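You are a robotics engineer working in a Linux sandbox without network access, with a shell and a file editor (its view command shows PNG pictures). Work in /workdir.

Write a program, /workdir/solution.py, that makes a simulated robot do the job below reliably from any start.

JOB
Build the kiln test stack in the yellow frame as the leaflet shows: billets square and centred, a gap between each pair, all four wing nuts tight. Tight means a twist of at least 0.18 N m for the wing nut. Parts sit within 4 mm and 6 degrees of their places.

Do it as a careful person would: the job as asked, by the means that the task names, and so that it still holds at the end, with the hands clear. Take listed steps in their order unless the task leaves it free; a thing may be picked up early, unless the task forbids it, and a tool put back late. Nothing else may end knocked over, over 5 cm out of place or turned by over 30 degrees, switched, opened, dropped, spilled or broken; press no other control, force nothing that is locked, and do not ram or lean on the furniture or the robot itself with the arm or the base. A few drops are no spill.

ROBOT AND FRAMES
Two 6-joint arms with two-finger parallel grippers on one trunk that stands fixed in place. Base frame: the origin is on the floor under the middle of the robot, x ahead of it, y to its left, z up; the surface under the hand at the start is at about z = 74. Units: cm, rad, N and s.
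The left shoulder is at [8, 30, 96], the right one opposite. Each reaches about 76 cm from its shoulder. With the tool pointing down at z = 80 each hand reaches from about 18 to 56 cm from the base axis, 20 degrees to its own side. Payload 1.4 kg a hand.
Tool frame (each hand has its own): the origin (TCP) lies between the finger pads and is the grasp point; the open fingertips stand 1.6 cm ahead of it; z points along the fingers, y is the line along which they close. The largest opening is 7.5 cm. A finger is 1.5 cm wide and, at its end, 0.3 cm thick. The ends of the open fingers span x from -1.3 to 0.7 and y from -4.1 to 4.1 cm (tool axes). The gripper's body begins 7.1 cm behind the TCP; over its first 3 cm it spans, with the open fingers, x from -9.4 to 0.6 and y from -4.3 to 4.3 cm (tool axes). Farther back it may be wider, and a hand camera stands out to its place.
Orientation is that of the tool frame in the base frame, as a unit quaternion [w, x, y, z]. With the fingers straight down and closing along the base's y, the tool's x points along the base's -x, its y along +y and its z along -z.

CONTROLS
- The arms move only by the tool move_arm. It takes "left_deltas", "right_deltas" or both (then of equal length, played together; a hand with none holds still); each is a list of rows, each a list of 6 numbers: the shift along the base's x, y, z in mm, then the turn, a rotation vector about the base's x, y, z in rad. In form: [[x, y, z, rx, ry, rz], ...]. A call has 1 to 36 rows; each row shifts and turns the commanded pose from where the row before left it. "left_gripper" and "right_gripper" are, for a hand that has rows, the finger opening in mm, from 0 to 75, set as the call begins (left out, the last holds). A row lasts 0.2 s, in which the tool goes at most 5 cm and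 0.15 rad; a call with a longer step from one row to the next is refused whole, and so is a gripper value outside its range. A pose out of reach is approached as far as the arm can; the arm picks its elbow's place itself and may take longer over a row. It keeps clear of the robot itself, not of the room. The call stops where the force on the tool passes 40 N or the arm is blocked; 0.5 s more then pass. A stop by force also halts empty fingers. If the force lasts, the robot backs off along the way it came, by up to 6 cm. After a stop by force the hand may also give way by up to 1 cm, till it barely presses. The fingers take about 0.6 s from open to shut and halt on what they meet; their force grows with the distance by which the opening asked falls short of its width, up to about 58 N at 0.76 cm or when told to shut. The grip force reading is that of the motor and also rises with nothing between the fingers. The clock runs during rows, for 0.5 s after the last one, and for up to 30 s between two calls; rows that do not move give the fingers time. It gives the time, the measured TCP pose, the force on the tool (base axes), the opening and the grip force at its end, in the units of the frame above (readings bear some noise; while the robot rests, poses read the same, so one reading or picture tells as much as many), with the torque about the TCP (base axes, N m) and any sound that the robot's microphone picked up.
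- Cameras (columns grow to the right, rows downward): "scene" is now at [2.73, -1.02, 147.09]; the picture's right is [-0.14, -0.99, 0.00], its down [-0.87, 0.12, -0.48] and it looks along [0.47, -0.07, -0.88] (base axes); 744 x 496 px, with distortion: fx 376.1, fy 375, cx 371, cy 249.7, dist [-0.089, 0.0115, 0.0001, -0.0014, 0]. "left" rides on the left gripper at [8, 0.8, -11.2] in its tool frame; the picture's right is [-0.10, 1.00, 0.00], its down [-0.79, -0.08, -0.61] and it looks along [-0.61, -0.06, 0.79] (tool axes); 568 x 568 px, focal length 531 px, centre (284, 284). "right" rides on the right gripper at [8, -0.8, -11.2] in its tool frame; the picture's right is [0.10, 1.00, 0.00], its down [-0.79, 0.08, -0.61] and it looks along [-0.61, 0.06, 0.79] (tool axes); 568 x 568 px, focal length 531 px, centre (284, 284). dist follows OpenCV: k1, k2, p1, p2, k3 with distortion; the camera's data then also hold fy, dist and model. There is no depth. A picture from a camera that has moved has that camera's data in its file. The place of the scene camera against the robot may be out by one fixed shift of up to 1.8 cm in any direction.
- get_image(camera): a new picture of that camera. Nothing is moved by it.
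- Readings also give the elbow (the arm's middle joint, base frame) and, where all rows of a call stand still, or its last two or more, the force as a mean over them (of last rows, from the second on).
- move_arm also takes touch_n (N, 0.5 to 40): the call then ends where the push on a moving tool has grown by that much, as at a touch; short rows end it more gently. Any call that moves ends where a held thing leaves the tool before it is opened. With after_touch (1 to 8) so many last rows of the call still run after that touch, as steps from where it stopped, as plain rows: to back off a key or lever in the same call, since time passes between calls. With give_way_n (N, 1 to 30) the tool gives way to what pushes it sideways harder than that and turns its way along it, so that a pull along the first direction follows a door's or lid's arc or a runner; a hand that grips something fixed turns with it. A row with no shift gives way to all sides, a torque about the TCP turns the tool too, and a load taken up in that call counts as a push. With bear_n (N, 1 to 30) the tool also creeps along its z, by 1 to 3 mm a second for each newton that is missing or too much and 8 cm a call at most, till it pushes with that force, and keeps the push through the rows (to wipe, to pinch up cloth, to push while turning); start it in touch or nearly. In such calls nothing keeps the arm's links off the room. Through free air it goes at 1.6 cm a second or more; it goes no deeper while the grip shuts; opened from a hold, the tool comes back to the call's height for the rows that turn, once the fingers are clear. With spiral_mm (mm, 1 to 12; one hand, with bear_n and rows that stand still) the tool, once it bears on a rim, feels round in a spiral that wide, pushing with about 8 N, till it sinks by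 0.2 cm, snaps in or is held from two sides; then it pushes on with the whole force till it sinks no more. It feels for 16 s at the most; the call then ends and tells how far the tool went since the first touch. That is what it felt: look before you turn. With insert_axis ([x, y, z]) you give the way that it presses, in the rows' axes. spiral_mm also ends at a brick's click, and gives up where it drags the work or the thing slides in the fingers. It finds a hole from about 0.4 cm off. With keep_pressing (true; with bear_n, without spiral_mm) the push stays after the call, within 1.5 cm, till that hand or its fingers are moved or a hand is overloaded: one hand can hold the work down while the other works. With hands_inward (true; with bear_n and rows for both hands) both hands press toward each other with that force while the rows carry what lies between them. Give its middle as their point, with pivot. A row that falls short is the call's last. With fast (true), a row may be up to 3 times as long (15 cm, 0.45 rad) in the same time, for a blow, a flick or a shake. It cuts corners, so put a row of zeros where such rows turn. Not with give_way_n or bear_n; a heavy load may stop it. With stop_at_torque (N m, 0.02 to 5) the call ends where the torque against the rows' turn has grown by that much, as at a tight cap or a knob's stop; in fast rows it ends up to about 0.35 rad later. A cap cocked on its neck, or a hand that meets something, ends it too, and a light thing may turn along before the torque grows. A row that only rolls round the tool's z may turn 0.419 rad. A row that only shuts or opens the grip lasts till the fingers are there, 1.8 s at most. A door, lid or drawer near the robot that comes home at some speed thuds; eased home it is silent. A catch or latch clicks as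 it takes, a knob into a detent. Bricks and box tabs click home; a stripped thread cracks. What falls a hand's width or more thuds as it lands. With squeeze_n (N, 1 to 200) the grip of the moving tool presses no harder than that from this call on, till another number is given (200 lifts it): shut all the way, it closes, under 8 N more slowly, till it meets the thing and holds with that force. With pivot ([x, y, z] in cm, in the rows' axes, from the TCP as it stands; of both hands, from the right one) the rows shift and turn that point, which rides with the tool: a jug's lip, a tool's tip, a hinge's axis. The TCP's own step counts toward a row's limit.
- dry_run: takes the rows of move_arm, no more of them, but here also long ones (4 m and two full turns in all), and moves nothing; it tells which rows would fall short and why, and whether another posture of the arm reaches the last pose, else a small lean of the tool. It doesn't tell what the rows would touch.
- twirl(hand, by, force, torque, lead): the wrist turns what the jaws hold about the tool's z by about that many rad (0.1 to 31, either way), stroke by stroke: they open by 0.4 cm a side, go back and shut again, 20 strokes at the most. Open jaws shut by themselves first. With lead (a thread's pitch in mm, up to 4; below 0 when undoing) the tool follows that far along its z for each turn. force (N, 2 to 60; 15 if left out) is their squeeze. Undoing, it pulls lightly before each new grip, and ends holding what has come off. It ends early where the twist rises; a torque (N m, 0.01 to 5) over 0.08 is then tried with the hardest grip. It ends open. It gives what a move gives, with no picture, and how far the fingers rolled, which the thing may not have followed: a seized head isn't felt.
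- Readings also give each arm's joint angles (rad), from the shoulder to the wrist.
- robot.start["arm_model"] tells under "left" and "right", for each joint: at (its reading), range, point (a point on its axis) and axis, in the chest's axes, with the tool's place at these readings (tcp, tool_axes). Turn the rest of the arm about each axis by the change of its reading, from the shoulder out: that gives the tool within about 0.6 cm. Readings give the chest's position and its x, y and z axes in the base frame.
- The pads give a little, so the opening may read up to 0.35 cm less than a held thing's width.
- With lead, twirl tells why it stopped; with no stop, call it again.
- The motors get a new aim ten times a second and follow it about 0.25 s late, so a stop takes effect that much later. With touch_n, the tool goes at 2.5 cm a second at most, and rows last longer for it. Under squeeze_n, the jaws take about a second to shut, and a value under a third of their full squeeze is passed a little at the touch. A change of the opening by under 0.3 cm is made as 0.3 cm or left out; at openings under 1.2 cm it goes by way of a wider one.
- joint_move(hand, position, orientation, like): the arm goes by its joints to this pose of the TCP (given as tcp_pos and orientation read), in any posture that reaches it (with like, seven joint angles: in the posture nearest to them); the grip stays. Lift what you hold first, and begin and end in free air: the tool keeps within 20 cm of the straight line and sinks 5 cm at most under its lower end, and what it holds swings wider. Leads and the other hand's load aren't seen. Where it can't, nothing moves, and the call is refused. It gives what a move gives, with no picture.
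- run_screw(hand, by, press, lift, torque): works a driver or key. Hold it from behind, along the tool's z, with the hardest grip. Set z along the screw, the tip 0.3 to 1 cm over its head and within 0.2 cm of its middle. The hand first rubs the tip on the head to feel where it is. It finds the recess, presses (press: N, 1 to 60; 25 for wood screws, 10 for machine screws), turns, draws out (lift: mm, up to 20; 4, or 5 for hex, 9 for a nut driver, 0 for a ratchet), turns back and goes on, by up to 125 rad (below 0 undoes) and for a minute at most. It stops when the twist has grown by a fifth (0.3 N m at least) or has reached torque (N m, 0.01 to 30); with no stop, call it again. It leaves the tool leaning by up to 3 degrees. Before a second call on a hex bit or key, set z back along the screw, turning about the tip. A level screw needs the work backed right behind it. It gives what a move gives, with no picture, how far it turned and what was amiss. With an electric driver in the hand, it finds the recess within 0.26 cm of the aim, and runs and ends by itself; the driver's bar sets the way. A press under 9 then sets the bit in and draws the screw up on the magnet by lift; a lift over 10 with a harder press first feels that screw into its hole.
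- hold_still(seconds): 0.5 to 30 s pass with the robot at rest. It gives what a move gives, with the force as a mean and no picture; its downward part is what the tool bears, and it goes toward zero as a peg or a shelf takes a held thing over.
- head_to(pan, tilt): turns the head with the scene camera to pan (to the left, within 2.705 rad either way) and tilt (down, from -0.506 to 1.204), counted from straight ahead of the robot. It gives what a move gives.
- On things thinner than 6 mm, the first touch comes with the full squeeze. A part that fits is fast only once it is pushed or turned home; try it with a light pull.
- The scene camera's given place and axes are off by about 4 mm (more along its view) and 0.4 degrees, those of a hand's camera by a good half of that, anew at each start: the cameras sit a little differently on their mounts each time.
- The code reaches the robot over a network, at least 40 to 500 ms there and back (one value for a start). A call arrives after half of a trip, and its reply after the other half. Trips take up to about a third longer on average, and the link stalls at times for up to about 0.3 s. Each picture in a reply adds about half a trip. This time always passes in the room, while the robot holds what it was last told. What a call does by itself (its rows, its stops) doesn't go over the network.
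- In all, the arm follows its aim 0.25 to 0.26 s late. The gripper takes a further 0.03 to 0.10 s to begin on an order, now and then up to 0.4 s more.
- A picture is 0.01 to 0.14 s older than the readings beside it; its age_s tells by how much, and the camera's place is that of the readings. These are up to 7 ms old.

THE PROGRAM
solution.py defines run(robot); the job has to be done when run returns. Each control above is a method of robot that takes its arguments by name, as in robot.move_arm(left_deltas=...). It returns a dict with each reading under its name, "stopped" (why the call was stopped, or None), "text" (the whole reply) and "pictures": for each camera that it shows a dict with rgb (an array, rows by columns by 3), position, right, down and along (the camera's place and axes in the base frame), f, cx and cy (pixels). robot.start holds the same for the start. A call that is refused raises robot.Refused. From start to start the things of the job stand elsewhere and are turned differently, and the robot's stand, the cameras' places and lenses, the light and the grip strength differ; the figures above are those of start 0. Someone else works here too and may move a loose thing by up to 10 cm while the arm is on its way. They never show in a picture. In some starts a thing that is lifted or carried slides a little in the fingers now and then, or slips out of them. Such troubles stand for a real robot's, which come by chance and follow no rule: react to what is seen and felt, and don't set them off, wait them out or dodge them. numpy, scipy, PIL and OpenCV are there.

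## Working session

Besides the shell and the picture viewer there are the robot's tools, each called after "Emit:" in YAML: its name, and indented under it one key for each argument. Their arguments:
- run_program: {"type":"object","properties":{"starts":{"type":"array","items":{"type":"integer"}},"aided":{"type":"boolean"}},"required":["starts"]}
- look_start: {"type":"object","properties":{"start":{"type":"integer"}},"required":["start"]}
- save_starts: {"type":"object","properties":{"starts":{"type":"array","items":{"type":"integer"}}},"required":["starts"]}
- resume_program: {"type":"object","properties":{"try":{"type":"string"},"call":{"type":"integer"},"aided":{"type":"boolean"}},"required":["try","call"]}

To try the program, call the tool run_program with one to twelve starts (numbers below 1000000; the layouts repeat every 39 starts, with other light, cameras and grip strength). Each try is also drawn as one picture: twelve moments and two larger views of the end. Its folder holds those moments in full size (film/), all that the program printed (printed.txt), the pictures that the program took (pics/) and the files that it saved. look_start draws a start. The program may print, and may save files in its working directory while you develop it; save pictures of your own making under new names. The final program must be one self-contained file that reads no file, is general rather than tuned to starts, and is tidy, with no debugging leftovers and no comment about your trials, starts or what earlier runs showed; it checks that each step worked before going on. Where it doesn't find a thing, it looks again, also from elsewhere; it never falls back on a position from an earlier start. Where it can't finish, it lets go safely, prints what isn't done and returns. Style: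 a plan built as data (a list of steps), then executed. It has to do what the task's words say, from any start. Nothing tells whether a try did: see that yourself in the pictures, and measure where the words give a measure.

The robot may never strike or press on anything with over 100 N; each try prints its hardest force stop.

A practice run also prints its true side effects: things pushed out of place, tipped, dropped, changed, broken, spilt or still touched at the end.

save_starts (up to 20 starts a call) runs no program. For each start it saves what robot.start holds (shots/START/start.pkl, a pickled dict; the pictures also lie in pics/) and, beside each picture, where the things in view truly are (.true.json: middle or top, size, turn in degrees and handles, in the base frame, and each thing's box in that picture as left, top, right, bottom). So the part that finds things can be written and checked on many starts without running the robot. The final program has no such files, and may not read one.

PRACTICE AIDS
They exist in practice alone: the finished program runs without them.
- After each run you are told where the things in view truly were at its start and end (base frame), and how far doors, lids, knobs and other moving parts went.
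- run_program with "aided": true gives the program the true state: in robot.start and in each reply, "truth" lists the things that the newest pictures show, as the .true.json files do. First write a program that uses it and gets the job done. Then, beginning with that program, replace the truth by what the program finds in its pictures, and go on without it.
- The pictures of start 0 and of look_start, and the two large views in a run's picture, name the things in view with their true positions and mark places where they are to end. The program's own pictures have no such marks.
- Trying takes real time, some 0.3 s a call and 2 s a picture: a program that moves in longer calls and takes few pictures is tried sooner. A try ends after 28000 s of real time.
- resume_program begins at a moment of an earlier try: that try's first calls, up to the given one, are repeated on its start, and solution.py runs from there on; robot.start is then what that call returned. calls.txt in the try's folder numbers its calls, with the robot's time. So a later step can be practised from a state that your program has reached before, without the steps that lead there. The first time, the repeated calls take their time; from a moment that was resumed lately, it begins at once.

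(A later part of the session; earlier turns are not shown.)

```bash
cd /workdir; cat src/h_parts.py src/i_nearer.py
```

```text
# ---------------------------------------------------------------- billets, stickers and bars

HOVER = 4.5
HALF_TURN = flat(0, 0, 0, np.pi)


def grips_of(part):
    """Tool poses in a part's frame with the hand facing along its x, and what each costs."""
    grips, costs, height = [], [], height_of(part)
    for pitch, back, lift in itertools.product((-0.15, 0, 0.15, 0.3, 0.42, 0.54, 0.66),
                                               (-3, -1.5, 0, 1.2, 2.2, 3.3, 4.4, 5.5, 7, 8.6), (0.3, 0.8)):
        low = height / 2 - 1.5 + lift / 2 if is_on_edge(part) else lift - height * (0.5 if is_strip(part) else 0.4)
        R = turn(-Y * pitch) @ DOWN
        grips.append(pose((-back - 0.8 * np.sin(pitch), 0, low + TIP[2] * np.cos(pitch) + 0.6 * abs(np.sin(pitch))), R))
        x, _, z = carry(inverse(grips[-1]), (-ROD_X - 0.2 if is_strip(part) else -9.6, 0, height / 2))
        blind_end = (8 - x) / (11.2 + z) < 0.21
        costs.append(0.06 * back ** 2 + 3 * (pitch - 0.2) ** 2 + 2.5 * (lift - 0.3) + 3 * blind_end)
    return np.array(grips), np.array(costs)


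def bearing_of(arm, T):
    return np.arctan2(*(T[:3, 3] - arm.points[0])[1::-1])


def tightness(arm, Q):
    """A cost for postures near the ends of the joints' ranges."""
    room = np.minimum(Q - arm.limits[:, 0], arm.limits[:, 1] - Q)
    room[..., 2] = np.minimum(room[..., 2], Q[..., 2] - STRAIGHT_ELBOW)
    return (10 * np.maximum(0.2 - room, 0)).sum(-1)


def access(room, arm, part, tools, rise, openings, spare=0.0):
    """For tool poses at a part: the cost of coming down to each from above, and the best opening."""
    heights = np.linspace(0, rise, max(3, int(rise / 2.5) + 1))
    Q, reached = arm.solve([[raised(T, height) for height in heights] for T in tools])
    reached = reached.all(1) & (Q[..., 2] > STRAIGHT_ELBOW + spare).all(1)
    costs = np.full((len(openings), len(tools)), np.inf)
    if reached.any():
        for i, opening in enumerate(openings):
            gap = arm_clearance(arm, Q[reached], room.things(part), opening, table=False).min(1)
            cost = tightness(arm, Q[reached]).max(1) + 4 * np.maximum(0.5 - gap, 0) + 0.5 * i
            costs[i, reached] = np.where(gap > -0.05, cost, np.inf)
    return costs.min(0) + room.variety(len(tools)), np.array(openings)[costs.argmin(0)]


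def pick_options(room, arm, part):
    """For each grip its cost at the part, the opening, and the way round that the part is taken."""
    grips, _ = grips_of(part)
    openings = width_of(part) + np.array([1.7, 1.1, 0.7])
    options = [access(room, arm, part, part.T @ way @ grips, HOVER, openings, 0.12) for way in (pose(), HALF_TURN)]
    costs, openings = np.array(options).swapaxes(0, 1)
    way = costs.argmin(0)
    crossing = 0.1 * max(0, arm.sign * (room.frame.T[1, 3] - part.T[1, 3]))
    return costs.min(0) + crossing, openings[way, np.arange(len(grips))], way


def entry_height(part, goal):
    """How far above its goal a part is clear of the rods, or of what lies on the table."""
    if lies_low(goal):
        return HOVER
    return TABLE + ROD_TOP + HEIGHT[part.kind] / 2 - goal[2, 3] + 1.2


def place_options(room, arm, part, goal, grips):
    rise = entry_height(part, goal)
    costs = np.array([access(room, arm, part, goal @ way @ grips, rise, [width_of(part) + 0.8])[0] for way in (pose(), HALF_TURN)])
    return costs.min(0), costs.argmin(0)


class Move:
    """How one arm takes a part and lays it down at a goal."""

    def __init__(self, cost, arm, part, grip, opening, goal):
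        self.cost, self.arm, self.part, self.grip, self.opening, self.goal = cost, arm, part, grip, opening, goal


def plan_move(room, part, goal, picks, reach=5.6):
    """The best move of a part to a goal, or None; reach is how far from its middle it may be held."""
    grips, grip_costs = grips_of(part)
    moves = []
    for arm, (costs, openings, ways) in picks.items():
        usable = np.flatnonzero(np.isfinite(costs) & (np.abs(grips[:, 0, 3]) < reach + 0.6))
        if len(usable):
            place_costs, place_ways = place_options(room, arm, part, goal, grips[usable])
            total = (costs + grip_costs)[usable] + place_costs + 0.5 * arm.is_parked()
            i, best = total.argmin(), usable[total.argmin()]
            flip = HALF_TURN if ways[best] else pose()
            end = goal @ HALF_TURN if ways[best] != place_ways[i] else goal
            moves.append(Move(total[i], arm, part, flip @ grips[best], openings[best], end))
    return cheapest(moves)


def cheapest(plans):
    return min((plan for plan in plans if plan and np.isfinite(plan.cost)), key=lambda plan: plan.cost, default=None)


def all_picks(room, part):
    return {arm: pick_options(room, arm, part) for arm in room.arms}


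def datum(part):
    """The pose from which grips are reckoned: the fingers close level on a nut that has rolled."""
    return spun(part.T, np.cross(Z, part.T[:3, 2])) if part.kind == "nut" and not is_upright(part) else part.T


def reach_down(arm, tool, level):
    """Lowers the fingers till they just touch a surface, to get at a wing that lies on it."""
    tool = raised(tool, level - lowest_of(tool, FINGER_ENDS))
    arm.line(raised(tool, 0.7))
    arm.settle(arm.tool(dipped(arm, arm.solve(tool, arm.q)[0], -0.7)), 0.15, depth=0.2, tries=2)
    dip(arm, lowest_of(arm.tool(), FINGER_ENDS) - level + 0.1)
    note("reached", twist_between(tool, arm.tool()), arm.force)
    check(lowest_of(arm.tool(), FINGER_ENDS) < level + 0.6, "the fingers met something")


def pick(room, move):
    arm, part = move.arm, move.part
    room.go(arm, arm.solve(raised(datum(part) @ move.grip, HOVER))[0], move.opening)
    room.confirm(arm, part)
    tool = datum(part) @ move.grip
    gap = arm_clearance(arm, arm.solve([tool], arm.q)[0], room.things(part), move.opening, table=False)
    check(gap > -0.25, "there is no room for the fingers at the %s" % part.kind)
    above = raised(tool, 1.6 if part.kind == "nut" else min(height_of(part), 3) + 0.3)
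    arm.line(above)
    arm.settle(above, 0.3 * (move.opening - width_of(part)), depth=0.3, tries=3)
    if part.kind == "nut" and not is_upright(part):
        reach_down(arm, tool, lowest_of(part.T, NUT_CORNERS))
    else:
        arm.line(tool)
        check(arm.tool()[2, 3] < tool[2, 3] + 0.7, "the fingers met something")
        arm.settle(tool, 0.17, tries=2)
    arm.set_fingers(0)
    note("closed", arm.opening, arm.force)
    check(abs(arm.opening - width_of(part)) < 0.5, "the fingers missed the %s" % part.kind)
    part.placed = False
    closing = arm.tool()[:3, 1]
    part.T = shifted(part.T, closing * (closing @ (arm.tool()[:3, 3] - part.T[:3, 3])))
    arm.hold(part)
    arm.taken_at = arm.tool()
    check(arm.line(raised(arm.tool(), HOVER - 1)), "the %s didn't come up" % part.kind)
    room.see_held(arm)


def tool_for(arm, goal):
    """The tool pose that has the held part at a goal. A nut's skew in the fingers is of no account."""
    return goal @ inverse(spun(arm.grip, Y) if arm.held.kind == "nut" else arm.grip)


def ends_of(arm):
    """Where the rods enter the held part, or like points on a billet, in the tool frame."""
    if arm.held.kind == "nut":
        return arm.grip[None, :3, 3]
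    return carry(arm.grip, [(end * ROD_X, 0, -HEIGHT[arm.held.kind] / 2) for end in (-1, 1)])


def let_go(arm, rest, rise):
    """Opens the fingers, which leaves the held part at the pose rest, and draws the hand up."""
    part, arm.held = arm.held, None
    part.T = rest
    arm.set_fingers(width_of(part) + 0.9)
    arm.line(raised(arm.tool(), rise), 2.5)


def lay_down(room, arm, goal, within):
    part = arm.held
    rise = entry_height(part, goal)
    Q, reached = arm.solve(raised(tool_for(arm, goal), rise))
    check(reached, "the place is out of reach with this grip")
    room.go(arm, Q)
    room.see_held(arm)
    check(arm.line(raised(tool_for(arm, goal), 1.2), 2), "the %s met something" % part.kind)
    room.see_held(arm)
    arm.settle(raised(tool_for(arm, goal), 0.5), within, ends_of(arm), depth=0.3)
    arm.line(raised(tool_for(arm, goal), -0.05))
    note("down", twist_between(goal, part.T), arm.force)
    let_go(arm, goal, min(rise, 6))


def dipped(arm, q, depth):
    """The posture that is lower by a turn of the shoulder alone."""
    return q - np.eye(6)[1] * depth / arm.jacobian(q)[2, 1]


class HoleSearch:
    """Weighs, tap by tap, how far a strip's holes may truly be from where the camera puts them."""

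    HOLES = np.array([(-ROD_X, 0, 0), (ROD_X, 0, 0)])

    def __init__(self, entry, random):
        self.entry = entry
        self.errors = random.normal(0, 0.11, (800, 1, 2)) + random.normal(0, 0.05, (800, 1, 1)) * ((0, -1), (0, 1))
        self.weights = np.ones(len(self.errors))

    def chances(self, offsets):
        return 0.9 * np.exp(-(np.linalg.norm(offsets + self.errors, axis=-1) / 0.15) ** 4)

    def aim(self):
        """The pose over the rods at which both holes are likeliest to go in."""
        options = np.vstack([np.zeros((1, 2, 2)), -self.errors[:200 * (self.weights != 1).any()]])
        best = max(options, key=lambda offsets: self.weights @ self.chances(offsets).prod(1))
        return self.entry @ flat(*best.mean(0), 0, (best[1, 1] - best[0, 1]) / (2 * ROD_X))

    def tapped(self, T, entered):
        chances = self.chances((carry(inverse(self.entry) @ T, self.HOLES) - self.HOLES)[:, :2])
        self.weights *= np.where(entered, chances + 0.05, 1 - chances).prod(1)


def hover_over(room, arm, goal, looks):
    """Brings the held part to where a dip of the shoulder alone takes it down to the goal."""
    for _ in range(max(1, looks)):
        if looks:
            room.see_held(arm)
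        before = arm.q
        above = arm.tool(dipped(arm, arm.solve(tool_for(arm, goal), arm.q)[0], -0.5))
        arm.settle(above, 0.07, ends_of(arm), depth=0.25, tries=6 if looks else 4)
        if np.abs(arm.q - before).max() < 0.01:
            break


def dip(arm, depth):
    arm.follow([dipped(arm, arm.q, depth * share) for share in eased(abs(depth), 0.3)], touching=depth > 0)


def find_rods(room, arm, entry):
    """Taps the held strip on the rods' tops till both have entered its holes."""
    part, search = arm.held, HoleSearch(entry, room.random)
    for tap in range(18):
        hover_over(room, arm, search.aim(), 0 if tap % 4 else 3)
        dip(arm, part.T[2, 3] - entry[2, 3] + 0.85)
        note("dipped", twist_between(entry, part.T), arm.force)
        if part.T[2, 3] < entry[2, 3] - 0.2:
            room.see_held(arm)
        heights = carry(arm.tool(), ends_of(arm))[:, 2] - TABLE - ROD_TOP
        note("heights", heights, twist_between(entry, part.T))
        if heights.max() < -0.28:
            return
        search.tapped(part.T, heights < -0.45)
        dip(arm, heights.min() - 0.6)
    raise Trouble("the %s's holes don't find the rods" % part.kind)


def thread_on(room, arm, goal):
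    """Lowers a sticker or bar over its two rods."""
    part = arm.held
    rise = entry_height(part, goal)
    Q, reached = arm.solve(raised(tool_for(arm, goal), rise))
    check(reached, "the rods are out of reach with this grip")
    room.go(arm, Q)
    find_rods(room, arm, raised(goal, rise - 1.2))
    for _ in range(3):
        arm.line(raised(tool_for(arm, goal), 0.1), 1.5)
        note("down", twist_between(goal, part.T), arm.force)
        if part.T[2, 3] < goal[2, 3] + 1.5:
            return let_go(arm, goal, min(rise, 6))
        arm.relax()
        room.see_held(arm)
    raise Trouble("the %s sticks on the rods" % part.kind)


def sits_at(part, goal):
    offset, angle = part.T[:3, 3] - goal[:3, 3], abs(wrapped(yaw_of(part.T) - yaw_of(goal), np.pi))
    note("placed", part.kind, offset, np.degrees(angle))
    return norm(offset[:2]) < (0.4 if is_strip(part) else 0.27) and abs(offset[2]) < 0.45 and angle < 0.04


def stack_part(room, kind, goal):
    """Brings a part of this kind to its place in the stack."""
    for _ in range(8):
        if room.placed_at(kind, goal):
            return
        parts = room.loose(kind)
        check(parts, "no loose %s is in sight" % kind)
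        picks = {part: all_picks(room, part) for part in [part for part in parts if not lies_low(part.T)] or parts}
        move = cheapest([plan_move(room, part, goal, options) for part, options in picks.items()])
        if not move:
            bring_nearer(room, picks, goal)
            continue
        arm, part = move.arm, move.part
        note("move", kind, arm.side, move.cost, part.T[:2, 3], move.grip[:3, 3], np.arccos(-move.grip[2, 2]), move.opening)
        pick(room, move)
        if is_strip(part):
            thread_on(room, arm, move.goal)
        else:
            lay_down(room, arm, move.goal, 0.1)
        if not (room.find_again(arm, part) or room.oversee([part])):
            room.forget(part)
            raise Trouble("the %s isn't where it was laid" % kind)
        part.placed = sits_at(part, goal)
        if part.placed and is_strip(part):
            part.T = move.goal
    raise Trouble("the %s can't be brought to its place" % kind)


def true_up(room, kind, *goals):
    """Checks a pair of billets from above, and lays anew one that is off its place."""
    for _ in range(4):
        for goal in goals:
            stack_part(room, kind, goal)
        parts = [room.placed_at(kind, goal) for goal in goals]
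        room.oversee(parts)
        astray = [part for part, goal in zip(parts, goals) if not sits_at(part, goal)]
        if not astray:
            room.top_billets = kind, *goals
            return
        astray[0].placed = False
    raise Trouble("the %s billets don't lie square and centred" % kind)


# ---------------------------------------------------------------- parts that lie badly

def table_gap(room, part, poses, margin=1.0):
    """The least gap of a part, lying at each of the poses, from other things and the table's edge."""
    local = np.array([(x, y, 0) for x in np.linspace(-1, 1, 13) for y in (-1, 0, 1)]) * part.shape.boxes[0, 1]
    points = local @ poses[..., :3, :3].swapaxes(-1, -2) + poses[..., None, :3, 3]
    points[..., 2] = TABLE + 0.5
    gap = clearance(points, np.zeros(len(local)), room.things(part), table=False)
    return np.where(room.table.on_table(points, margin).all(-1), gap, -1.0)


def best_of(costs, count):
    order = np.argsort(costs)[:count]
    return order[np.isfinite(costs[order])]


def free_spots(room, part, gap):
    """Poses in which a part would lie on the table with a gap around it, the nearer ones first."""
    x, y, _ = part.T[:3, 3]
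    z = TABLE + height_of(part) / 2
    spots = np.array([flat(*values) for values in room.random.uniform((26, -66, z, -1.6), (58, 66, z, 1.6), (8000, 4))])
    spots = spots[table_gap(room, part, spots, 2 * gap) > gap]
    return spots[np.argsort(np.linalg.norm(spots[:, :2, 3] - (x, y), axis=1) + room.random.uniform(0, 50, len(spots)))[:200]]


def plan_transfer(room, part, picks, spots, onward):
    """The best move of a part to one of some spots, each with a cost of going on from it, or None."""
    grips, grip_costs = grips_of(part)
    onward = onward + 0.03 * np.linalg.norm(spots[:, :2, 3] - part.T[:2, 3], axis=1)
    spots, onward = spots[np.isfinite(onward)], onward[np.isfinite(onward)]
    moves = []
    for arm, (costs, openings, ways) in picks.items():
        for i in best_of(costs + grip_costs, 6 if len(spots) else 0):
            flip = HALF_TURN if ways[i] else pose()
            total = onward + costs[i] + grip_costs[i] + access(room, arm, part, spots @ grips[i], HOVER, [width_of(part) + 1.7])[0]
            moves.append(Move(total.min(), arm, part, flip @ grips[i], openings[i], spots[total.argmin()] @ flip))
    return cheapest(moves)


def plan_relay(room, part, goal, picks):
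    """A move to a spot on the table from where the part can be taken to its goal, or None."""
    grips, grip_costs = grips_of(part)
    spots = free_spots(room, part, 1.2)
    onward = np.full(len(spots), np.inf)
    for arm in room.arms if len(spots) else ():
        costs = place_options(room, arm, part, goal, grips)[0] + grip_costs
        for i in best_of(np.where(np.abs(grips[:, 0, 3]) < 5, costs, np.inf), 2):
            onward = np.minimum(onward, costs[i] + access(room, arm, part, spots @ grips[i], HOVER, [width_of(part) + 1.7], 0.12)[0])
    return plan_transfer(room, part, picks, spots, onward)


def lay_flat(room, part):
    """Lays a fallen part flat on the table. One on its edge is leaned over till it drops on its face."""
    spots = free_spots(room, part, 2.8 if is_on_edge(part) else 1.2)
    if is_on_edge(part):
        leaning = [spot @ pose(R=turn(X * room.random.choice((-0.87, 0.87)))) for spot in spots]
        spots = np.array([raised(T, TABLE + 0.25 - lowest_of(T, corners_of(part))) for T in leaning]).reshape(-1, 4, 4)
    move = plan_transfer(room, part, all_picks(room, part), spots, 0.1 * np.abs(spots[:, 0, 3] - 40))
    check(move, "the fallen %s can't be taken as it lies" % part.kind)
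    note("lay flat", move.arm.side, move.cost, part.T[:3, 3], is_on_edge(part), move.grip[:3, 3], np.arccos(-move.grip[2, 2]), move.goal[:2, 3], np.degrees(yaw_of(move.goal)))
    arm = move.arm
    pick(room, move)
    if not is_on_edge(part):
        lay_down(room, arm, move.goal, 0.3)
        part.fallen = False
        return
    room.go(arm, arm.solve(raised(tool_for(arm, move.goal), 3))[0])
    arm.line(tool_for(arm, move.goal), 1.0)
    arm.held = None
    room.forget(part)
    arm.set_fingers(width_of(part) + 0.7)
    arm.line(arm.tool() @ pose(-3 * Z), 0.7)
    arm.line(raised(arm.tool(), 3))


def trailing(T, hole, paths, wheelbase):
    """Poses of a strip that is pulled by a hole along each path, its far end trailing."""
    toward = np.tile(np.sign(hole) * T[:3, 0], (len(paths), 1))
    poses = np.tile(T, (*paths.shape[:2], 1, 1))
    for i in range(1, paths.shape[1]):
        toward = unit(paths[:, i] - paths[:, i - 1] + wheelbase * toward)
        poses[:, i, :3, 0] = np.sign(hole) * toward
        poses[:, i, :3, 1] = np.cross(Z, poses[:, i, :3, 0])
        poses[:, i, :2, 3] = (paths[:, i] - abs(hole) * toward)[:, :2]
    return poses


def stretch(arm, poses, grip):
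    """How far out the wrist has to be to take a strip at these poses."""
    wrists = [poses[..., :2, :] @ (way @ grip @ (-4.4, 0, -22, 1)) for way in (pose(), HALF_TURN)]
    return np.linalg.norm(np.array(wrists) - arm.points[0, :2], axis=-1).min(0)


def poking(point, R):
    """The tool pose that has the lowest corner of the shut fingers at a point."""
    corners = FINGER_ENDS @ R.T
    lowest = corners[corners[:, 2] < corners[:, 2].min() + 0.05].mean(0)
    return pose(point - lowest, R)


class Drag:
    """How one arm pulls a strip over the table with its fingertips in a hole."""

    def __init__(self, cost, arm, part, hole, R, path):
        self.cost, self.arm, self.part, self.hole, self.R, self.path = cost, arm, part, hole, R, path

    def start(self):
        return carry(self.part.T, (self.hole, 0, HEIGHT[self.part.kind] / 2))


def plan_drag(room, part):
    random = room.random
    grips, grip_costs = grips_of(part)
    usual = grips[np.argmin(grip_costs)]
    drags = []
    for arm, hole in itertools.product(room.arms, (-ROD_X, ROD_X)):
        start = carry(part.T, (hole, 0, HEIGHT[part.kind] / 2))
        bearing = np.arctan2(*(start - arm.points[0])[1::-1])
        leans = np.array(list(itertools.product((0, -0.3, 0.3, -0.6, 0.6), range(len(POKES)))))
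        Rs = np.array([turn(Z * (bearing + swing)) @ turn(-Y * POKES[int(i)][0]) @ DOWN @ turn(Z * POKES[int(i)][1]) for swing, i in leans])
        costs = access(room, arm, part, [poking(start - 0.5 * Z, R) for R in Rs], 3.5, [0.0], 0.1)[0]
        costs += 0.4 * np.abs(leans[:, 0]) + 0.25 * leans[:, 1]
        if not np.isfinite(costs).any():
            continue
        angles = bearing + np.pi + random.uniform(-1.7, 1.7, (400, 1)) * (1, 0.6) + random.normal(0, 0.4, (400, 2)) * (0, 1)
        legs = np.dstack([np.cos(angles), np.sin(angles), 0 * angles]) * random.uniform(1.5, 16, (400, 2, 1))
        paths = start + np.cumsum(np.repeat(np.concatenate([0 * legs[:, :1], legs / 8], 1), (1, 8, 8), 1), 1)
        outcomes = np.array([trailing(part.T, hole, paths, wheelbase) for wheelbase in (12.5, 25)])
        gaps = table_gap(room, part, outcomes)
        travel = np.linalg.norm(paths - start, axis=2)
        short = np.maximum(np.minimum(1.2, gaps[..., :1] - 0.3 + 0.1 * travel) - gaps, 0).max((0, 2))
        scores = 0.3 * np.maximum(stretch(arm, outcomes[:, :, -1], usual).mean(0), 43) + 5 * short + 0.03 * np.abs(legs).sum((1, 2))
        scores[(short > 0.6) | (travel[:, -1] < 4)] = np.inf
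        for i, j in itertools.product(best_of(costs, 4), best_of(scores, 14)):
            drags.append(Drag(costs[i] + scores[j], arm, part, hole, Rs[i], paths[j] - start))
    for drag in sorted(drags, key=lambda drag: drag.cost)[:150]:
        Q, reached = drag.arm.solve([poking(drag.start() + shift - 0.3 * Z, drag.R) for shift in drag.path[::2]])
        if reached.all() and Q[:, 2].min() > STRAIGHT_ELBOW and arm_clearance(drag.arm, Q, room.things(part), 0.0).min() > 0.3:
            return drag
    return None


POKES = ((0.6, 0), (0.78, 0), (0.9, 0.8), (0.9, -0.8), (1.08, 0.95), (1.08, -0.95))      # pitch, roll


def pull_over(room, drag):
    arm, part = drag.arm, drag.part
    room.go(arm, arm.solve(poking(drag.start() + 3 * Z, drag.R))[0], 0.0)
    room.confirm(arm, part)
    start = drag.start()
    arm.line(poking(start + 0.6 * Z, drag.R))
    arm.settle(poking(start + 0.6 * Z, drag.R), 0.12, depth=0.3, tries=4)
    arm.line(poking(start - 0.7 * Z, drag.R), 0.6, touching=True)
    note("poked", twist_between(poking(start, drag.R), arm.tool()), arm.force)
    shifts = np.vstack([np.linspace(a, b, int(norm(b - a) / 0.7) + 2)[1:] for a, b in zip(drag.path, drag.path[1:])])
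    arm.slack = np.clip(arm.slack, -2 * FRICTION, 2 * FRICTION)
    arm.follow(arm.solve([poking(start + shift - 0.7 * Z, drag.R) for shift in shifts], arm.q)[0], touching=True)
    note("dragged", twist_between(poking(start + drag.path[-1], drag.R), arm.tool()), arm.force, drag.path[[8, 16], :2])
    arm.line(raised(arm.tool(), 4))
    part.T = trailing(part.T, drag.hole, (start + drag.path)[None], 18)[0, -1]
    note("expected", part.T[:2, 3], np.degrees(yaw_of(part.T)))
    room.survey()


def bring_nearer(room, picks, goal):
    """Lays one of the parts where it can be taken from, or else pulls one nearer."""
    move = cheapest([plan_relay(room, part, goal, options) for part, options in picks.items()
                     if any(np.isfinite(costs).any() for costs, _, _ in options.values())])
    if move:
        note("relay", move.arm.side, move.cost, move.part.T[:2, 3], move.grip[:3, 3], np.arccos(-move.grip[2, 2]), move.goal[:2, 3], np.degrees(yaw_of(move.goal)))
        pick(room, move)
        lay_down(room, move.arm, move.goal, 0.3)
        return
    drag = cheapest([plan_drag(room, part) for part in picks])
    check(drag, "no part of that kind is within reach")
    note("drag", drag.arm.side, drag.cost, drag.start(), np.arccos(-drag.R[2, 2]), drag.path[[8, 16], :2])
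    pull_over(room, drag)
```

```bash
cd /workdir; cat src/j_nuts.py src/k_turning.py
```

```text
# ---------------------------------------------------------------- taking up the wing nuts

WING_END = np.array([0, 0, 1.57])       # midway between the flat ends of the wings
PINCH = np.array([0.0, 0, 1.0])         # where the pads hold those ends, tool frame
NUT_OPENING = 5.2
LEANS = np.array([-0.45, -0.3, -0.15, 0, 0.15, 0.3, 0.45, 0.6, 0.78])    # of a hand at the table
RESTS = ((0, 0), (np.pi / 2, 0), (np.pi / 2, 0.3), (np.pi / 2, -0.3), (2.0, 0))    # tip and roll of a nut at rest
NUT_SCORE = 0.38                        # how well a nut's outline has to fit
LEAD_IN = 0.8                           # how far a nut slides down its rod before the thread begins


def resting(x, y, yaw, tip=0.0, roll=0.0, level=TABLE):
    """A nut on a level surface, tipped about the line of its wings and rolled about its bore."""
    T = flat(x, y, level, yaw) @ pose(R=turn(X * tip) @ turn(Z * roll))
    return raised(T, level - lowest_of(T, NUT_CORNERS))


def tip_of(T):
    return np.arctan2(T[2, 1], T[2, 2])


def hub_of(nut):
    return carry(nut.T, Z)


def spot_nut(view, place, radius, others, level=TABLE):
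    """The nut that best explains the edges near a place on a level surface, and how well it does."""
    line = np.arange(-radius, radius + 0.01, 0.17)
    shifts = np.stack(np.meshgrid(line, line), -1).reshape(-1, 2)
    shifts = shifts[np.linalg.norm(shifts, axis=1) < radius]
    shifts = np.c_[shifts, np.zeros(len(shifts))]
    middle = np.r_[place[:2], level + 1.0]
    shifts = shifts[clearance((middle + shifts)[:, None], np.zeros(1), others, False) > 0.5]
    moves = (view.project(middle + shifts) - view.project(middle))[:, None]
    guesses = []
    for tip, roll in RESTS if len(shifts) else ():
        found = []
        for yaw in np.arange(0, 2 * np.pi if tip else np.pi, np.pi / 16):
            nut = Thing("nut", resting(*place[:2], yaw, tip, roll, level))
            nut.T[:2, 3] -= nut.T[:2, 2]
            edges = Edges(view, nut, [], 6)
            if len(edges.points) > 15:
                scores = edges.agreement(2, moves).mean(1)
                nut.T = shifted(nut.T, shifts[scores.argmax()])
                found.append((scores.max(), nut))
        guesses += sorted(found, key=lambda guess: -guess[0])[:3]
    best = 0.0, None
    for _, nut in guesses:
        fit = Fit([view], [nut], {nut: spread((0.25, 0.25, 0.2), (0, 0, 0.15)) + rocking(nut)}, others, spacing=3).search(2).refine()
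        edges = Edges(view, nut, others, 3)
        score = edges.agreement(1).sum() / max(len(edges.points), 110)
        ray = nut.T[:3, 3] - view.T[:3, 3]
        nut.T = shifted(nut.T, ray * (level - lowest_of(nut.T, NUT_CORNERS)) / ray[2])
        if score > best[0] and not overlaps(nut, others):
            best = score, nut
            nut.support = fit.support()  # DEV
    return best


def vantages(room, place, distance):
    """Arms and postures that have the hand's camera this far from a place, the best first."""
    looks = []
    for arm in room.arms:
        tools = []
        for swing, lean in itertools.product((0, -0.7, 0.7), (0, 0.3, 0.6)):
            R = turn(Z * (bearing_of(arm, pose(place)) + swing)) @ turn(-Y * lean) @ DOWN
            tools.append(pose(place - R @ (arm.mount[:3, 3] + distance * SIGHT), R))
        costs = access(room, arm, None, tools, 0.5, [7.5])[0] + 3 * np.abs(np.array(tools)[:, 2, 0])
        looks += [(cost + 0.05 * norm(place - arm.points[0]), arm, T) for cost, T in zip(costs, tools) if np.isfinite(cost)]
    return [(arm, arm.solve(T)[0]) for _, arm, T in sorted(looks, key=lambda look: look[0])]


def glance(room, nut):
    """Finds from close by how the nuts lie around one that only the scene camera has shown."""
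    place = nut.T[:3, 3] + Z
    for arm, q in vantages(room, place, 21)[:3]:
        room.go(arm, q, 7.5)
        view = room.look(arm)
        near = [part for part in room.loose("nut") if norm(hub_of(part) - place) < 5]
        found = []
        for radius in (2.5, 6, 6):
            others = room.things(*near) + found
            score, seen = spot_nut(view, place, radius, others)
            note("nut", score, *((seen.support, seen.T[:3, 3], np.degrees(yaw_of(seen.T)), np.degrees(tip_of(datum(seen))), np.degrees(np.arcsin(seen.T[2, 0]))) if seen else ()), view=view, things=[seen])
            if score > NUT_SCORE:
                found.append(seen)
            elif radius > 3:
                break
        if found:
            room.parts = [part for part in room.parts if part not in near] + found
            return found[0]
    room.dismiss(nut)
    raise Trouble("what looked like a wing nut is none")


def nut_grip(pitch):
    """The tool pose, in a nut's frame, that holds it by the ends of its wings."""
    R = turn(X * pitch) @ turn(Z * np.pi / 2) @ DOWN
    return pose(WING_END - R @ PINCH, R)


def nut_picks(room, arm, nut):
    """The ways to take a nut from the table: cost, which way round, and the pitch against it."""
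    options = [(way, lean - tip_of(datum(nut) @ way), lean) for way in (pose(), HALF_TURN) for lean in LEANS]
    costs = access(room, arm, nut, [datum(nut) @ way @ nut_grip(pitch) for way, pitch, _ in options], HOVER, [NUT_OPENING], 0.12)[0]
    return [(cost + lean ** 2, way, pitch) for cost, (way, pitch, lean) in zip(costs, options) if np.isfinite(cost)]


def rod_approach(room, arm, nut, goal, pitch):
    """The cost of setting a nut on its rod with a grip of this pitch, and the nut's best pose there."""
    swings = np.array([0, -0.35, 0.35, -0.7, 0.7, -1.1, 1.1])
    goals = [flat(*goal[:3, 3], bearing_of(arm, goal) + swing - np.pi / 2) for swing in swings]
    tools = [raised(T, -LEAD_IN - 0.2) @ nut_grip(pitch) for T in goals]
    costs = access(room, arm, nut, tools, 4, [NUT_OPENING], 0.15)[0] + 0.5 * np.abs(swings) + 7 * pitch ** 2
    return costs.min(), goals[costs.argmin()]


def plan_nut(room, nut, goal):
    """The next move of a nut: to its rod, or to a spot where it stands better. None if there is none."""
    picks = {arm: nut_picks(room, arm, nut) for arm in room.arms}
    finals = {arm: [rod_approach(room, arm, nut, goal, lean) for lean in LEANS] for arm in room.arms}
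    moves = []
    for arm, options in picks.items():
        for cost, way, pitch in options if is_upright(nut) else ():
            final, end = finals[arm][np.abs(LEANS - pitch).argmin()]
            moves.append(Move(cost + final, arm, nut, way @ nut_grip(pitch), NUT_OPENING, end @ way))
    direct = cheapest(moves)
    if direct and direct.cost < 2.5:
        return direct
    stand = {arm: [(finals[arm][i][0], LEANS[i]) for i in best_of(np.array([cost for cost, _ in finals[arm]]), 2)] for arm in room.arms}
    lie = {arm: [(0.0, LEANS[-1] - np.pi / 2), (0.0, LEANS[0] + np.pi / 2)] for arm in room.arms}
    return cheapest([direct, plan_nut_relay(room, nut, picks, 0.0, stand)]) or plan_nut_relay(room, nut, picks, np.pi / 2, lie)


def plan_nut_relay(room, nut, picks, tip, onward_grips):
    """The best move to a spot where the nut rests with this tip and can be taken with one of some grips."""
    random = room.random
    x, y, _ = nut.T[:3, 3]
    spots = np.vstack([random.normal((x, y, 0), (2, 2, 9), (40, 3)), random.uniform((25, y - 40, -4), (55, y + 40, 4), (160, 3))])
    places = np.c_[spots[:, :2], np.full(len(spots), TABLE + 1)]
    spots = spots[(clearance(places[:, None], np.ones(1), room.things(nut), False) > 2.9) & room.table.on_table(places, 4)]
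    rests = np.array([resting(*spot, tip) for spot in spots]).reshape(-1, 4, 4)
    onward = np.full(len(spots), np.inf)
    for arm, way in itertools.product(room.arms, (pose(), HALF_TURN)):
        for cost, pitch in onward_grips[arm] if len(spots) else ():
            if abs(pitch + tip_of(rests[0] @ way)) < 0.8:
                onward = np.minimum(onward, cost + access(room, arm, nut, rests @ way @ nut_grip(pitch), HOVER, [NUT_OPENING], 0.2)[0])
    onward += 2.5 + 0.02 * np.linalg.norm(spots[:, :2] - (x, y), axis=1)
    moves = []
    for arm, options in picks.items():
        for cost, way, pitch in sorted(options, key=lambda option: option[0]):
            rest = min((tip, -tip), key=lambda angle: abs(pitch + angle))
            release = np.clip(pitch + rest, -0.5, 0.88) - pitch
            chosen = best_of(onward, 40)
            if abs(release - rest) < 0.36 and len(chosen) and sum(move.arm is arm for move in moves) < 4:
                goals = np.array([resting(*spot + (0, 0, np.pi * (rest < 0)), release) for spot in spots[chosen]])
                total = onward[chosen] + access(room, arm, nut, goals @ nut_grip(pitch), HOVER, [NUT_OPENING], 0.1)[0]
                total += cost + 5 * (release - rest) ** 2
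                moves.append(Move(total.min(), arm, nut, way @ nut_grip(pitch), NUT_OPENING, goals[total.argmin()] @ way))
    return cheapest(moves)


def set_down(room, arm, goal):
    """Puts the held nut on the table. Let go with a small tip, it settles."""
    nut = arm.held
    room.go(arm, arm.solve(raised(tool_for(arm, goal), 2.5))[0])
    room.see_held(arm)
    arm.line(raised(tool_for(arm, goal), -0.15), 1.0)
    note("set down", twist_between(goal, nut.T), arm.force)
    let_go(arm, flat(*hub_of(nut)[:2], TABLE), HOVER)
    view = room.look(arm)
    score, seen = spot_nut(view, nut.T[:3, 3], 2.0, room.things(nut))
    note("nut", score, *((seen.support, seen.T[:3, 3], np.degrees(yaw_of(seen.T)), np.degrees(tip_of(datum(seen))), np.degrees(np.arcsin(seen.T[2, 0]))) if seen else ()), view=view, things=[seen])
    if score > NUT_SCORE:
        nut.T = seen.T
    else:
        nut.shape = NUT_ANY_WAY


def set_on_rod(room, arm, goal):
    """Lowers the held nut over the top of its rod, feeling for the bore."""
    nut = arm.held
    room.go(arm, arm.solve(raised(tool_for(arm, goal), 2.5))[0])
    for _ in range(4):
        hover_over(room, arm, goal, 3)
        dip(arm, nut.T[2, 3] - goal[2, 3] + LEAD_IN + 0.4)
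        note("dipped", twist_between(goal, nut.T), arm.force)
        if nut.T[2, 3] > goal[2, 3] - 0.6:
            arm.feel_in(-Z)
            note("felt", twist_between(goal, nut.T), arm.force, arm.reply["stopped"])
        arm.relax()
        room.see_held(arm)
        offset = nut.T[:3, 3] - goal[:3, 3]
        if offset[2] < -0.6 and norm(offset[:2]) < 0.35:
            nut.placed = True
            return let_go(arm, flat(*goal[:2, 3], goal[2, 3] - LEAD_IN, yaw_of(nut.T)), 2.5)
        arm.line(raised(arm.tool(), 0.8 - offset[2]))
    raise Trouble("the wing nut doesn't go over its rod")


def bring_nut(room, kind, goal):
    """Brings a wing nut to the top of a rod, standing it up first if it lies on its side."""
    if room.placed_at(kind, goal):
        return room.placed_at(kind, goal)
    side = goal[1, 3] - room.frame.T[1, 3]
    check(room.loose(kind), "no loose wing nut is in sight")
    nut = min(room.loose(kind), key=lambda nut: (side * (nut.T[1, 3] - room.frame.T[1, 3]) < 0) + 0.01 * norm(nut.T[:3, 3] - goal[:3, 3]) + room.variety())
    for _ in range(6):
        if nut.shape is NUT_ANY_WAY:
            nut = glance(room, nut)
        move = plan_nut(room, nut, goal)
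        if not move:
            room.dismiss(nut)
            raise Trouble("the wing nut can't be taken as it lies")
        note("nut move", move.arm.side, move.cost, nut.T[:3, 3], is_upright(nut), tip_of(move.grip @ inverse(nut_grip(0))), move.goal[:3, 3], tip_of(move.goal))
        pick(room, move)
        if not lies_low(move.goal):
            set_on_rod(room, move.arm, move.goal)
            return nut
        set_down(room, move.arm, move.goal)
    raise Trouble("the wing nut can't be brought to its rod")


# ---------------------------------------------------------------- turning the wing nuts

THREAD_PITCH = 0.125
BAR_TOP = TABLE + 14.8
WIDE = 6.4          # the opening with which the fingers go back round the wings
TIGHT = 0.45        # N m; well over the job's 0.18, as the joints' friction shows in the reading
SPARE_TURN = {np.pi: 0.13, np.pi / 2: 0.5}      # beyond a stroke; the wings lag behind a grip on the hub
CLUTCH = 36         # N; a squeeze that lets the hub slip once the nut is tight


def see_on_rod(room, arm, nut):
    """Measures how a nut's wings stand. Its height is kept from the count of turns unless that is far out."""
    view, counted = arm.look(), nut.T
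    moves = np.stack(np.meshgrid(*[np.arange(-24, 25, 2)] * 2), -1).reshape(-1, 1, 2)
    scores = {}
    for yaw in np.arange(0, np.pi, np.pi / 24):
        edges = Edges(view, Thing("nut", flat(*counted[:3, 3], yaw)), room.things(nut), 5)
        scores[yaw] = edges.agreement(1, moves).sum(1).max() / max(len(edges.points), 60)
    nut.T = flat(*counted[:3, 3], max(scores, key=scores.get))
    found = arm.fit(view, [nut, *room.landmarks()], {nut: spread((0.03, 0.03, 0.2), (0.005, 0.005, 0.06))}, room.things(), 0.55)
    note("on rod", found, max(scores.values()), nut.T[:3, 3] - (*counted[:2, 3], BAR_TOP), np.degrees(yaw_of(nut.T)), "expected", counted[2, 3] - BAR_TOP, np.degrees(yaw_of(counted)) % 180, view=view, things=[nut, *room.landmarks()])
    height = nut.T[2, 3] if abs(nut.T[2, 3] - counted[2, 3]) > 0.25 else counted[2, 3]
    nut.T = flat(*counted[:2, 3], height, yaw_of(nut.T)) if found else counted
    return found


def wrenching(nut, facing, pitch):
    """The tool pose that has the fingers on both sides of a nut on its rod."""
    R = turn(Z * facing) @ turn(-Y * pitch) @ DOWN
    corner = nut.T[:3, 3] + 0.35 * Z - (0.63 - 0.8 * pitch) * heading(facing)
    return pose(corner - R @ (0.63, 0, TIP[2]), R)


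class Wrench:
    """One arm that turns a nut clockwise, in strokes of a half or a quarter turn that all end at one facing.

    The fingers hold the hub with the wings between them, or else the ends of the wings."""

    def __init__(self, cost, arm, nut, pitch, end, stroke):
        self.cost, self.arm, self.nut, self.pitch, self.end, self.stroke = cost, arm, nut, pitch, end, stroke

    def tool(self, facing):
        return wrenching(self.nut, facing, self.pitch)

    def facing(self):
        return self.end + wrapped(facing_of(self.arm.tool()) - self.end - 1) + 1

    def swing(self, facing, speed, **options):
        here = self.facing()
        facings = np.linspace(here, facing, int(abs(facing - here) / speed) + 2)[1:]
        return self.arm.follow(self.arm.solve([self.tool(facing) for facing in facings])[0], **options)

    def approach(self, room):
        for share in (0.6, 0.2, 0.9):
            room.go(self.arm, self.arm.solve(raised(self.tool(self.end + share * self.stroke), 2.8))[0], WIDE)
            if see_on_rod(room, self.arm, self.nut):
                return check(self.arm.line(self.tool(self.facing())), "the fingers met something")
        if self.nut.T[2, 3] > BAR_TOP + 0.6:
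            room.forget(self.nut)
        raise Trouble("the wing nut doesn't show on its rod")

    def go_back(self, room):
        """Opens and swings to where the fingers are square to the wings, with the longest way to go.

        A grip on the hub leaves the wings some play, so a grip on their ends needs a look first."""
        if self.stroke < np.pi and not self.by_ends():
            self.arm.set_fingers(WIDE)
            see_on_rod(room, self.arm, self.nut)
        latest = self.end + self.stroke + SPARE_TURN[self.stroke]
        start = latest - (latest - yaw_of(self.nut.T)) % self.stroke
        check(self.swing(start, 0.135, opening=WIDE, wait=int(self.arm.opening < NUT_OPENING)), "the fingers caught on the wing nut")
        self.arm.settle(self.tool(start), 0.2, tries=2)

    def by_ends(self):
        return self.arm.opening > 3.3

    def turn_to(self, facing, speed, squeeze=200):
        """Turns the nut with the fingers shut on it."""
        before, wait = self.facing(), int(self.arm.opening > NUT_OPENING)
        done = self.swing(facing, speed, opening=0, squeeze_n=squeeze, touching=True, wait=wait)
        x, y, z = self.nut.T[:3, 3]
        self.nut.T = flat(x, y, z - THREAD_PITCH * (before - self.facing()) / (2 * np.pi), self.facing() + self.by_ends() * np.pi / 2)
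        note("turned", np.degrees(before - self.facing()), twist_between(self.tool(facing), self.arm.tool()), self.arm.opening, self.arm.force, "M", self.twist(), "h", z - BAR_TOP, self.arm.reply["time"], "stop" * (not done))
        check(done or "left the tool" in self.arm.reply["text"], "the hand was stopped on the wing nut")

    def check_grip(self):
        check(1.1 < self.arm.opening < 1.9 or self.by_ends(), "the fingers don't sit square on the wing nut")

    def twist(self):
        lever = (self.arm.tool()[:3, 3] - self.nut.T[:3, 3]) / 100
        return self.arm.torque[2] + np.cross(lever, self.arm.force)[2]

    def tightens(self):
        """Makes one stroke in steps, and tells whether the nut got tight.

        A light grip on the hub gives way before the thread can be harmed. The wings' ends are
        held hard and turned in short steps, so that they never slip out of the fingers."""
        self.turn_to(self.facing() - 0.02, 0.05)
        self.check_grip()
        by_ends, twists = self.by_ends(), [self.twist()]
        while self.facing() > self.end + 0.05:
            step = (0.12 if max(twists) < 0.25 else 0.075) if by_ends else (0.28 if twists[-1] < 0.17 else 0.14)
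            self.turn_to(max(self.end, self.facing() - step), 0.1, 200 if by_ends else CLUTCH)
            twists.append(self.twist())
            giving_way = not by_ends and self.arm.opening > 1.72
            if min(twists[-2:]) > TIGHT or giving_way and max(twists[-2:]) > TIGHT:
                return True
            self.check_grip()
        return False

    def leave(self):
        self.arm.relax()
        self.arm.set_fingers(WIDE)
        self.arm.line(raised(self.arm.tool(), 2.8), 2.5)


def plan_wrench(room, nut):
    wrenches = []
    step = np.pi / 24
    others = room.things(nut, room.frame)
    for arm, pitch in itertools.product(room.arms, (0, 0.15, 0.3, 0.45, 0.6, 0.7, 0.8, 0.87)):
        facings = bearing_of(arm, nut.T) + step * np.arange(-15, 16)
        Q, reached = arm.solve([[raised(wrenching(nut, facing, pitch), up) for up in (BAR_TOP - nut.T[2, 3], 3)] for facing in facings])
        usable = reached.all(1) & (Q[:, 0, 2] > STRAIGHT_ELBOW - 0.08)
        if usable.any():
            usable[usable] = arm_clearance(arm, Q[usable, 0], others, WIDE) > -0.1
        costs = np.where(usable, tightness(arm, Q).max(1), np.inf) + 4 * pitch + 0.5 * arm.is_parked() + room.variety()
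        for stroke, extra in ((np.pi, 0.0), (np.pi / 2, 3.0)):
            count = round((stroke + SPARE_TURN[stroke]) / step) + 1
            for first in range(len(facings) - count + 1):
                cost = costs[first:first + count].max() + 0.02 * abs(first + count // 2 - 15) + extra
                wrenches.append(Wrench(cost, arm, nut, pitch, facings[first] + step / 2, stroke))
    wrench = cheapest(wrenches)
    check(wrench, "no hand has room to turn the wing nut")
    note("wrench", wrench.arm.side, wrench.cost, wrench.pitch, np.degrees(wrench.end), np.degrees(wrench.stroke))
    return wrench


def run_down(room, kind, goal):
    """Screws a nut down to just above the bar. Tightened alone, it would lever up the bar's other end."""
    nut = bring_nut(room, kind, goal)
    wrench = plan_wrench(room, nut)
    for _ in range(4):
        wrench.approach(room)
        while nut.T[2, 3] > BAR_TOP + 0.05:
            wrench.go_back(room)
            left = 2 * np.pi * (nut.T[2, 3] - BAR_TOP - 0.04) / THREAD_PITCH
            wrench.turn_to(max(wrench.end, wrench.facing() - left), 0.135)
            wrench.check_grip()
            check(wrench.twist() < TIGHT or nut.T[2, 3] < BAR_TOP + 0.25, "the wing nut jams above the bar")
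        wrench.leave()
        if see_on_rod(room, wrench.arm, nut) and nut.T[2, 3] < BAR_TOP + 0.05:
            return
    raise Trouble("the wing nut doesn't go down its rod")


def tighten(room, kind, goal):
    """Turns a nut on till it is seated and withstands the twist."""
    wrench = plan_wrench(room, room.placed_at(kind, goal))
    wrench.approach(room)
    for _ in range(round(7 * np.pi / wrench.stroke)):
        wrench.go_back(room)
        if wrench.tightens():
            return wrench.leave()
    raise Trouble("the wing nut doesn't get tight")
```

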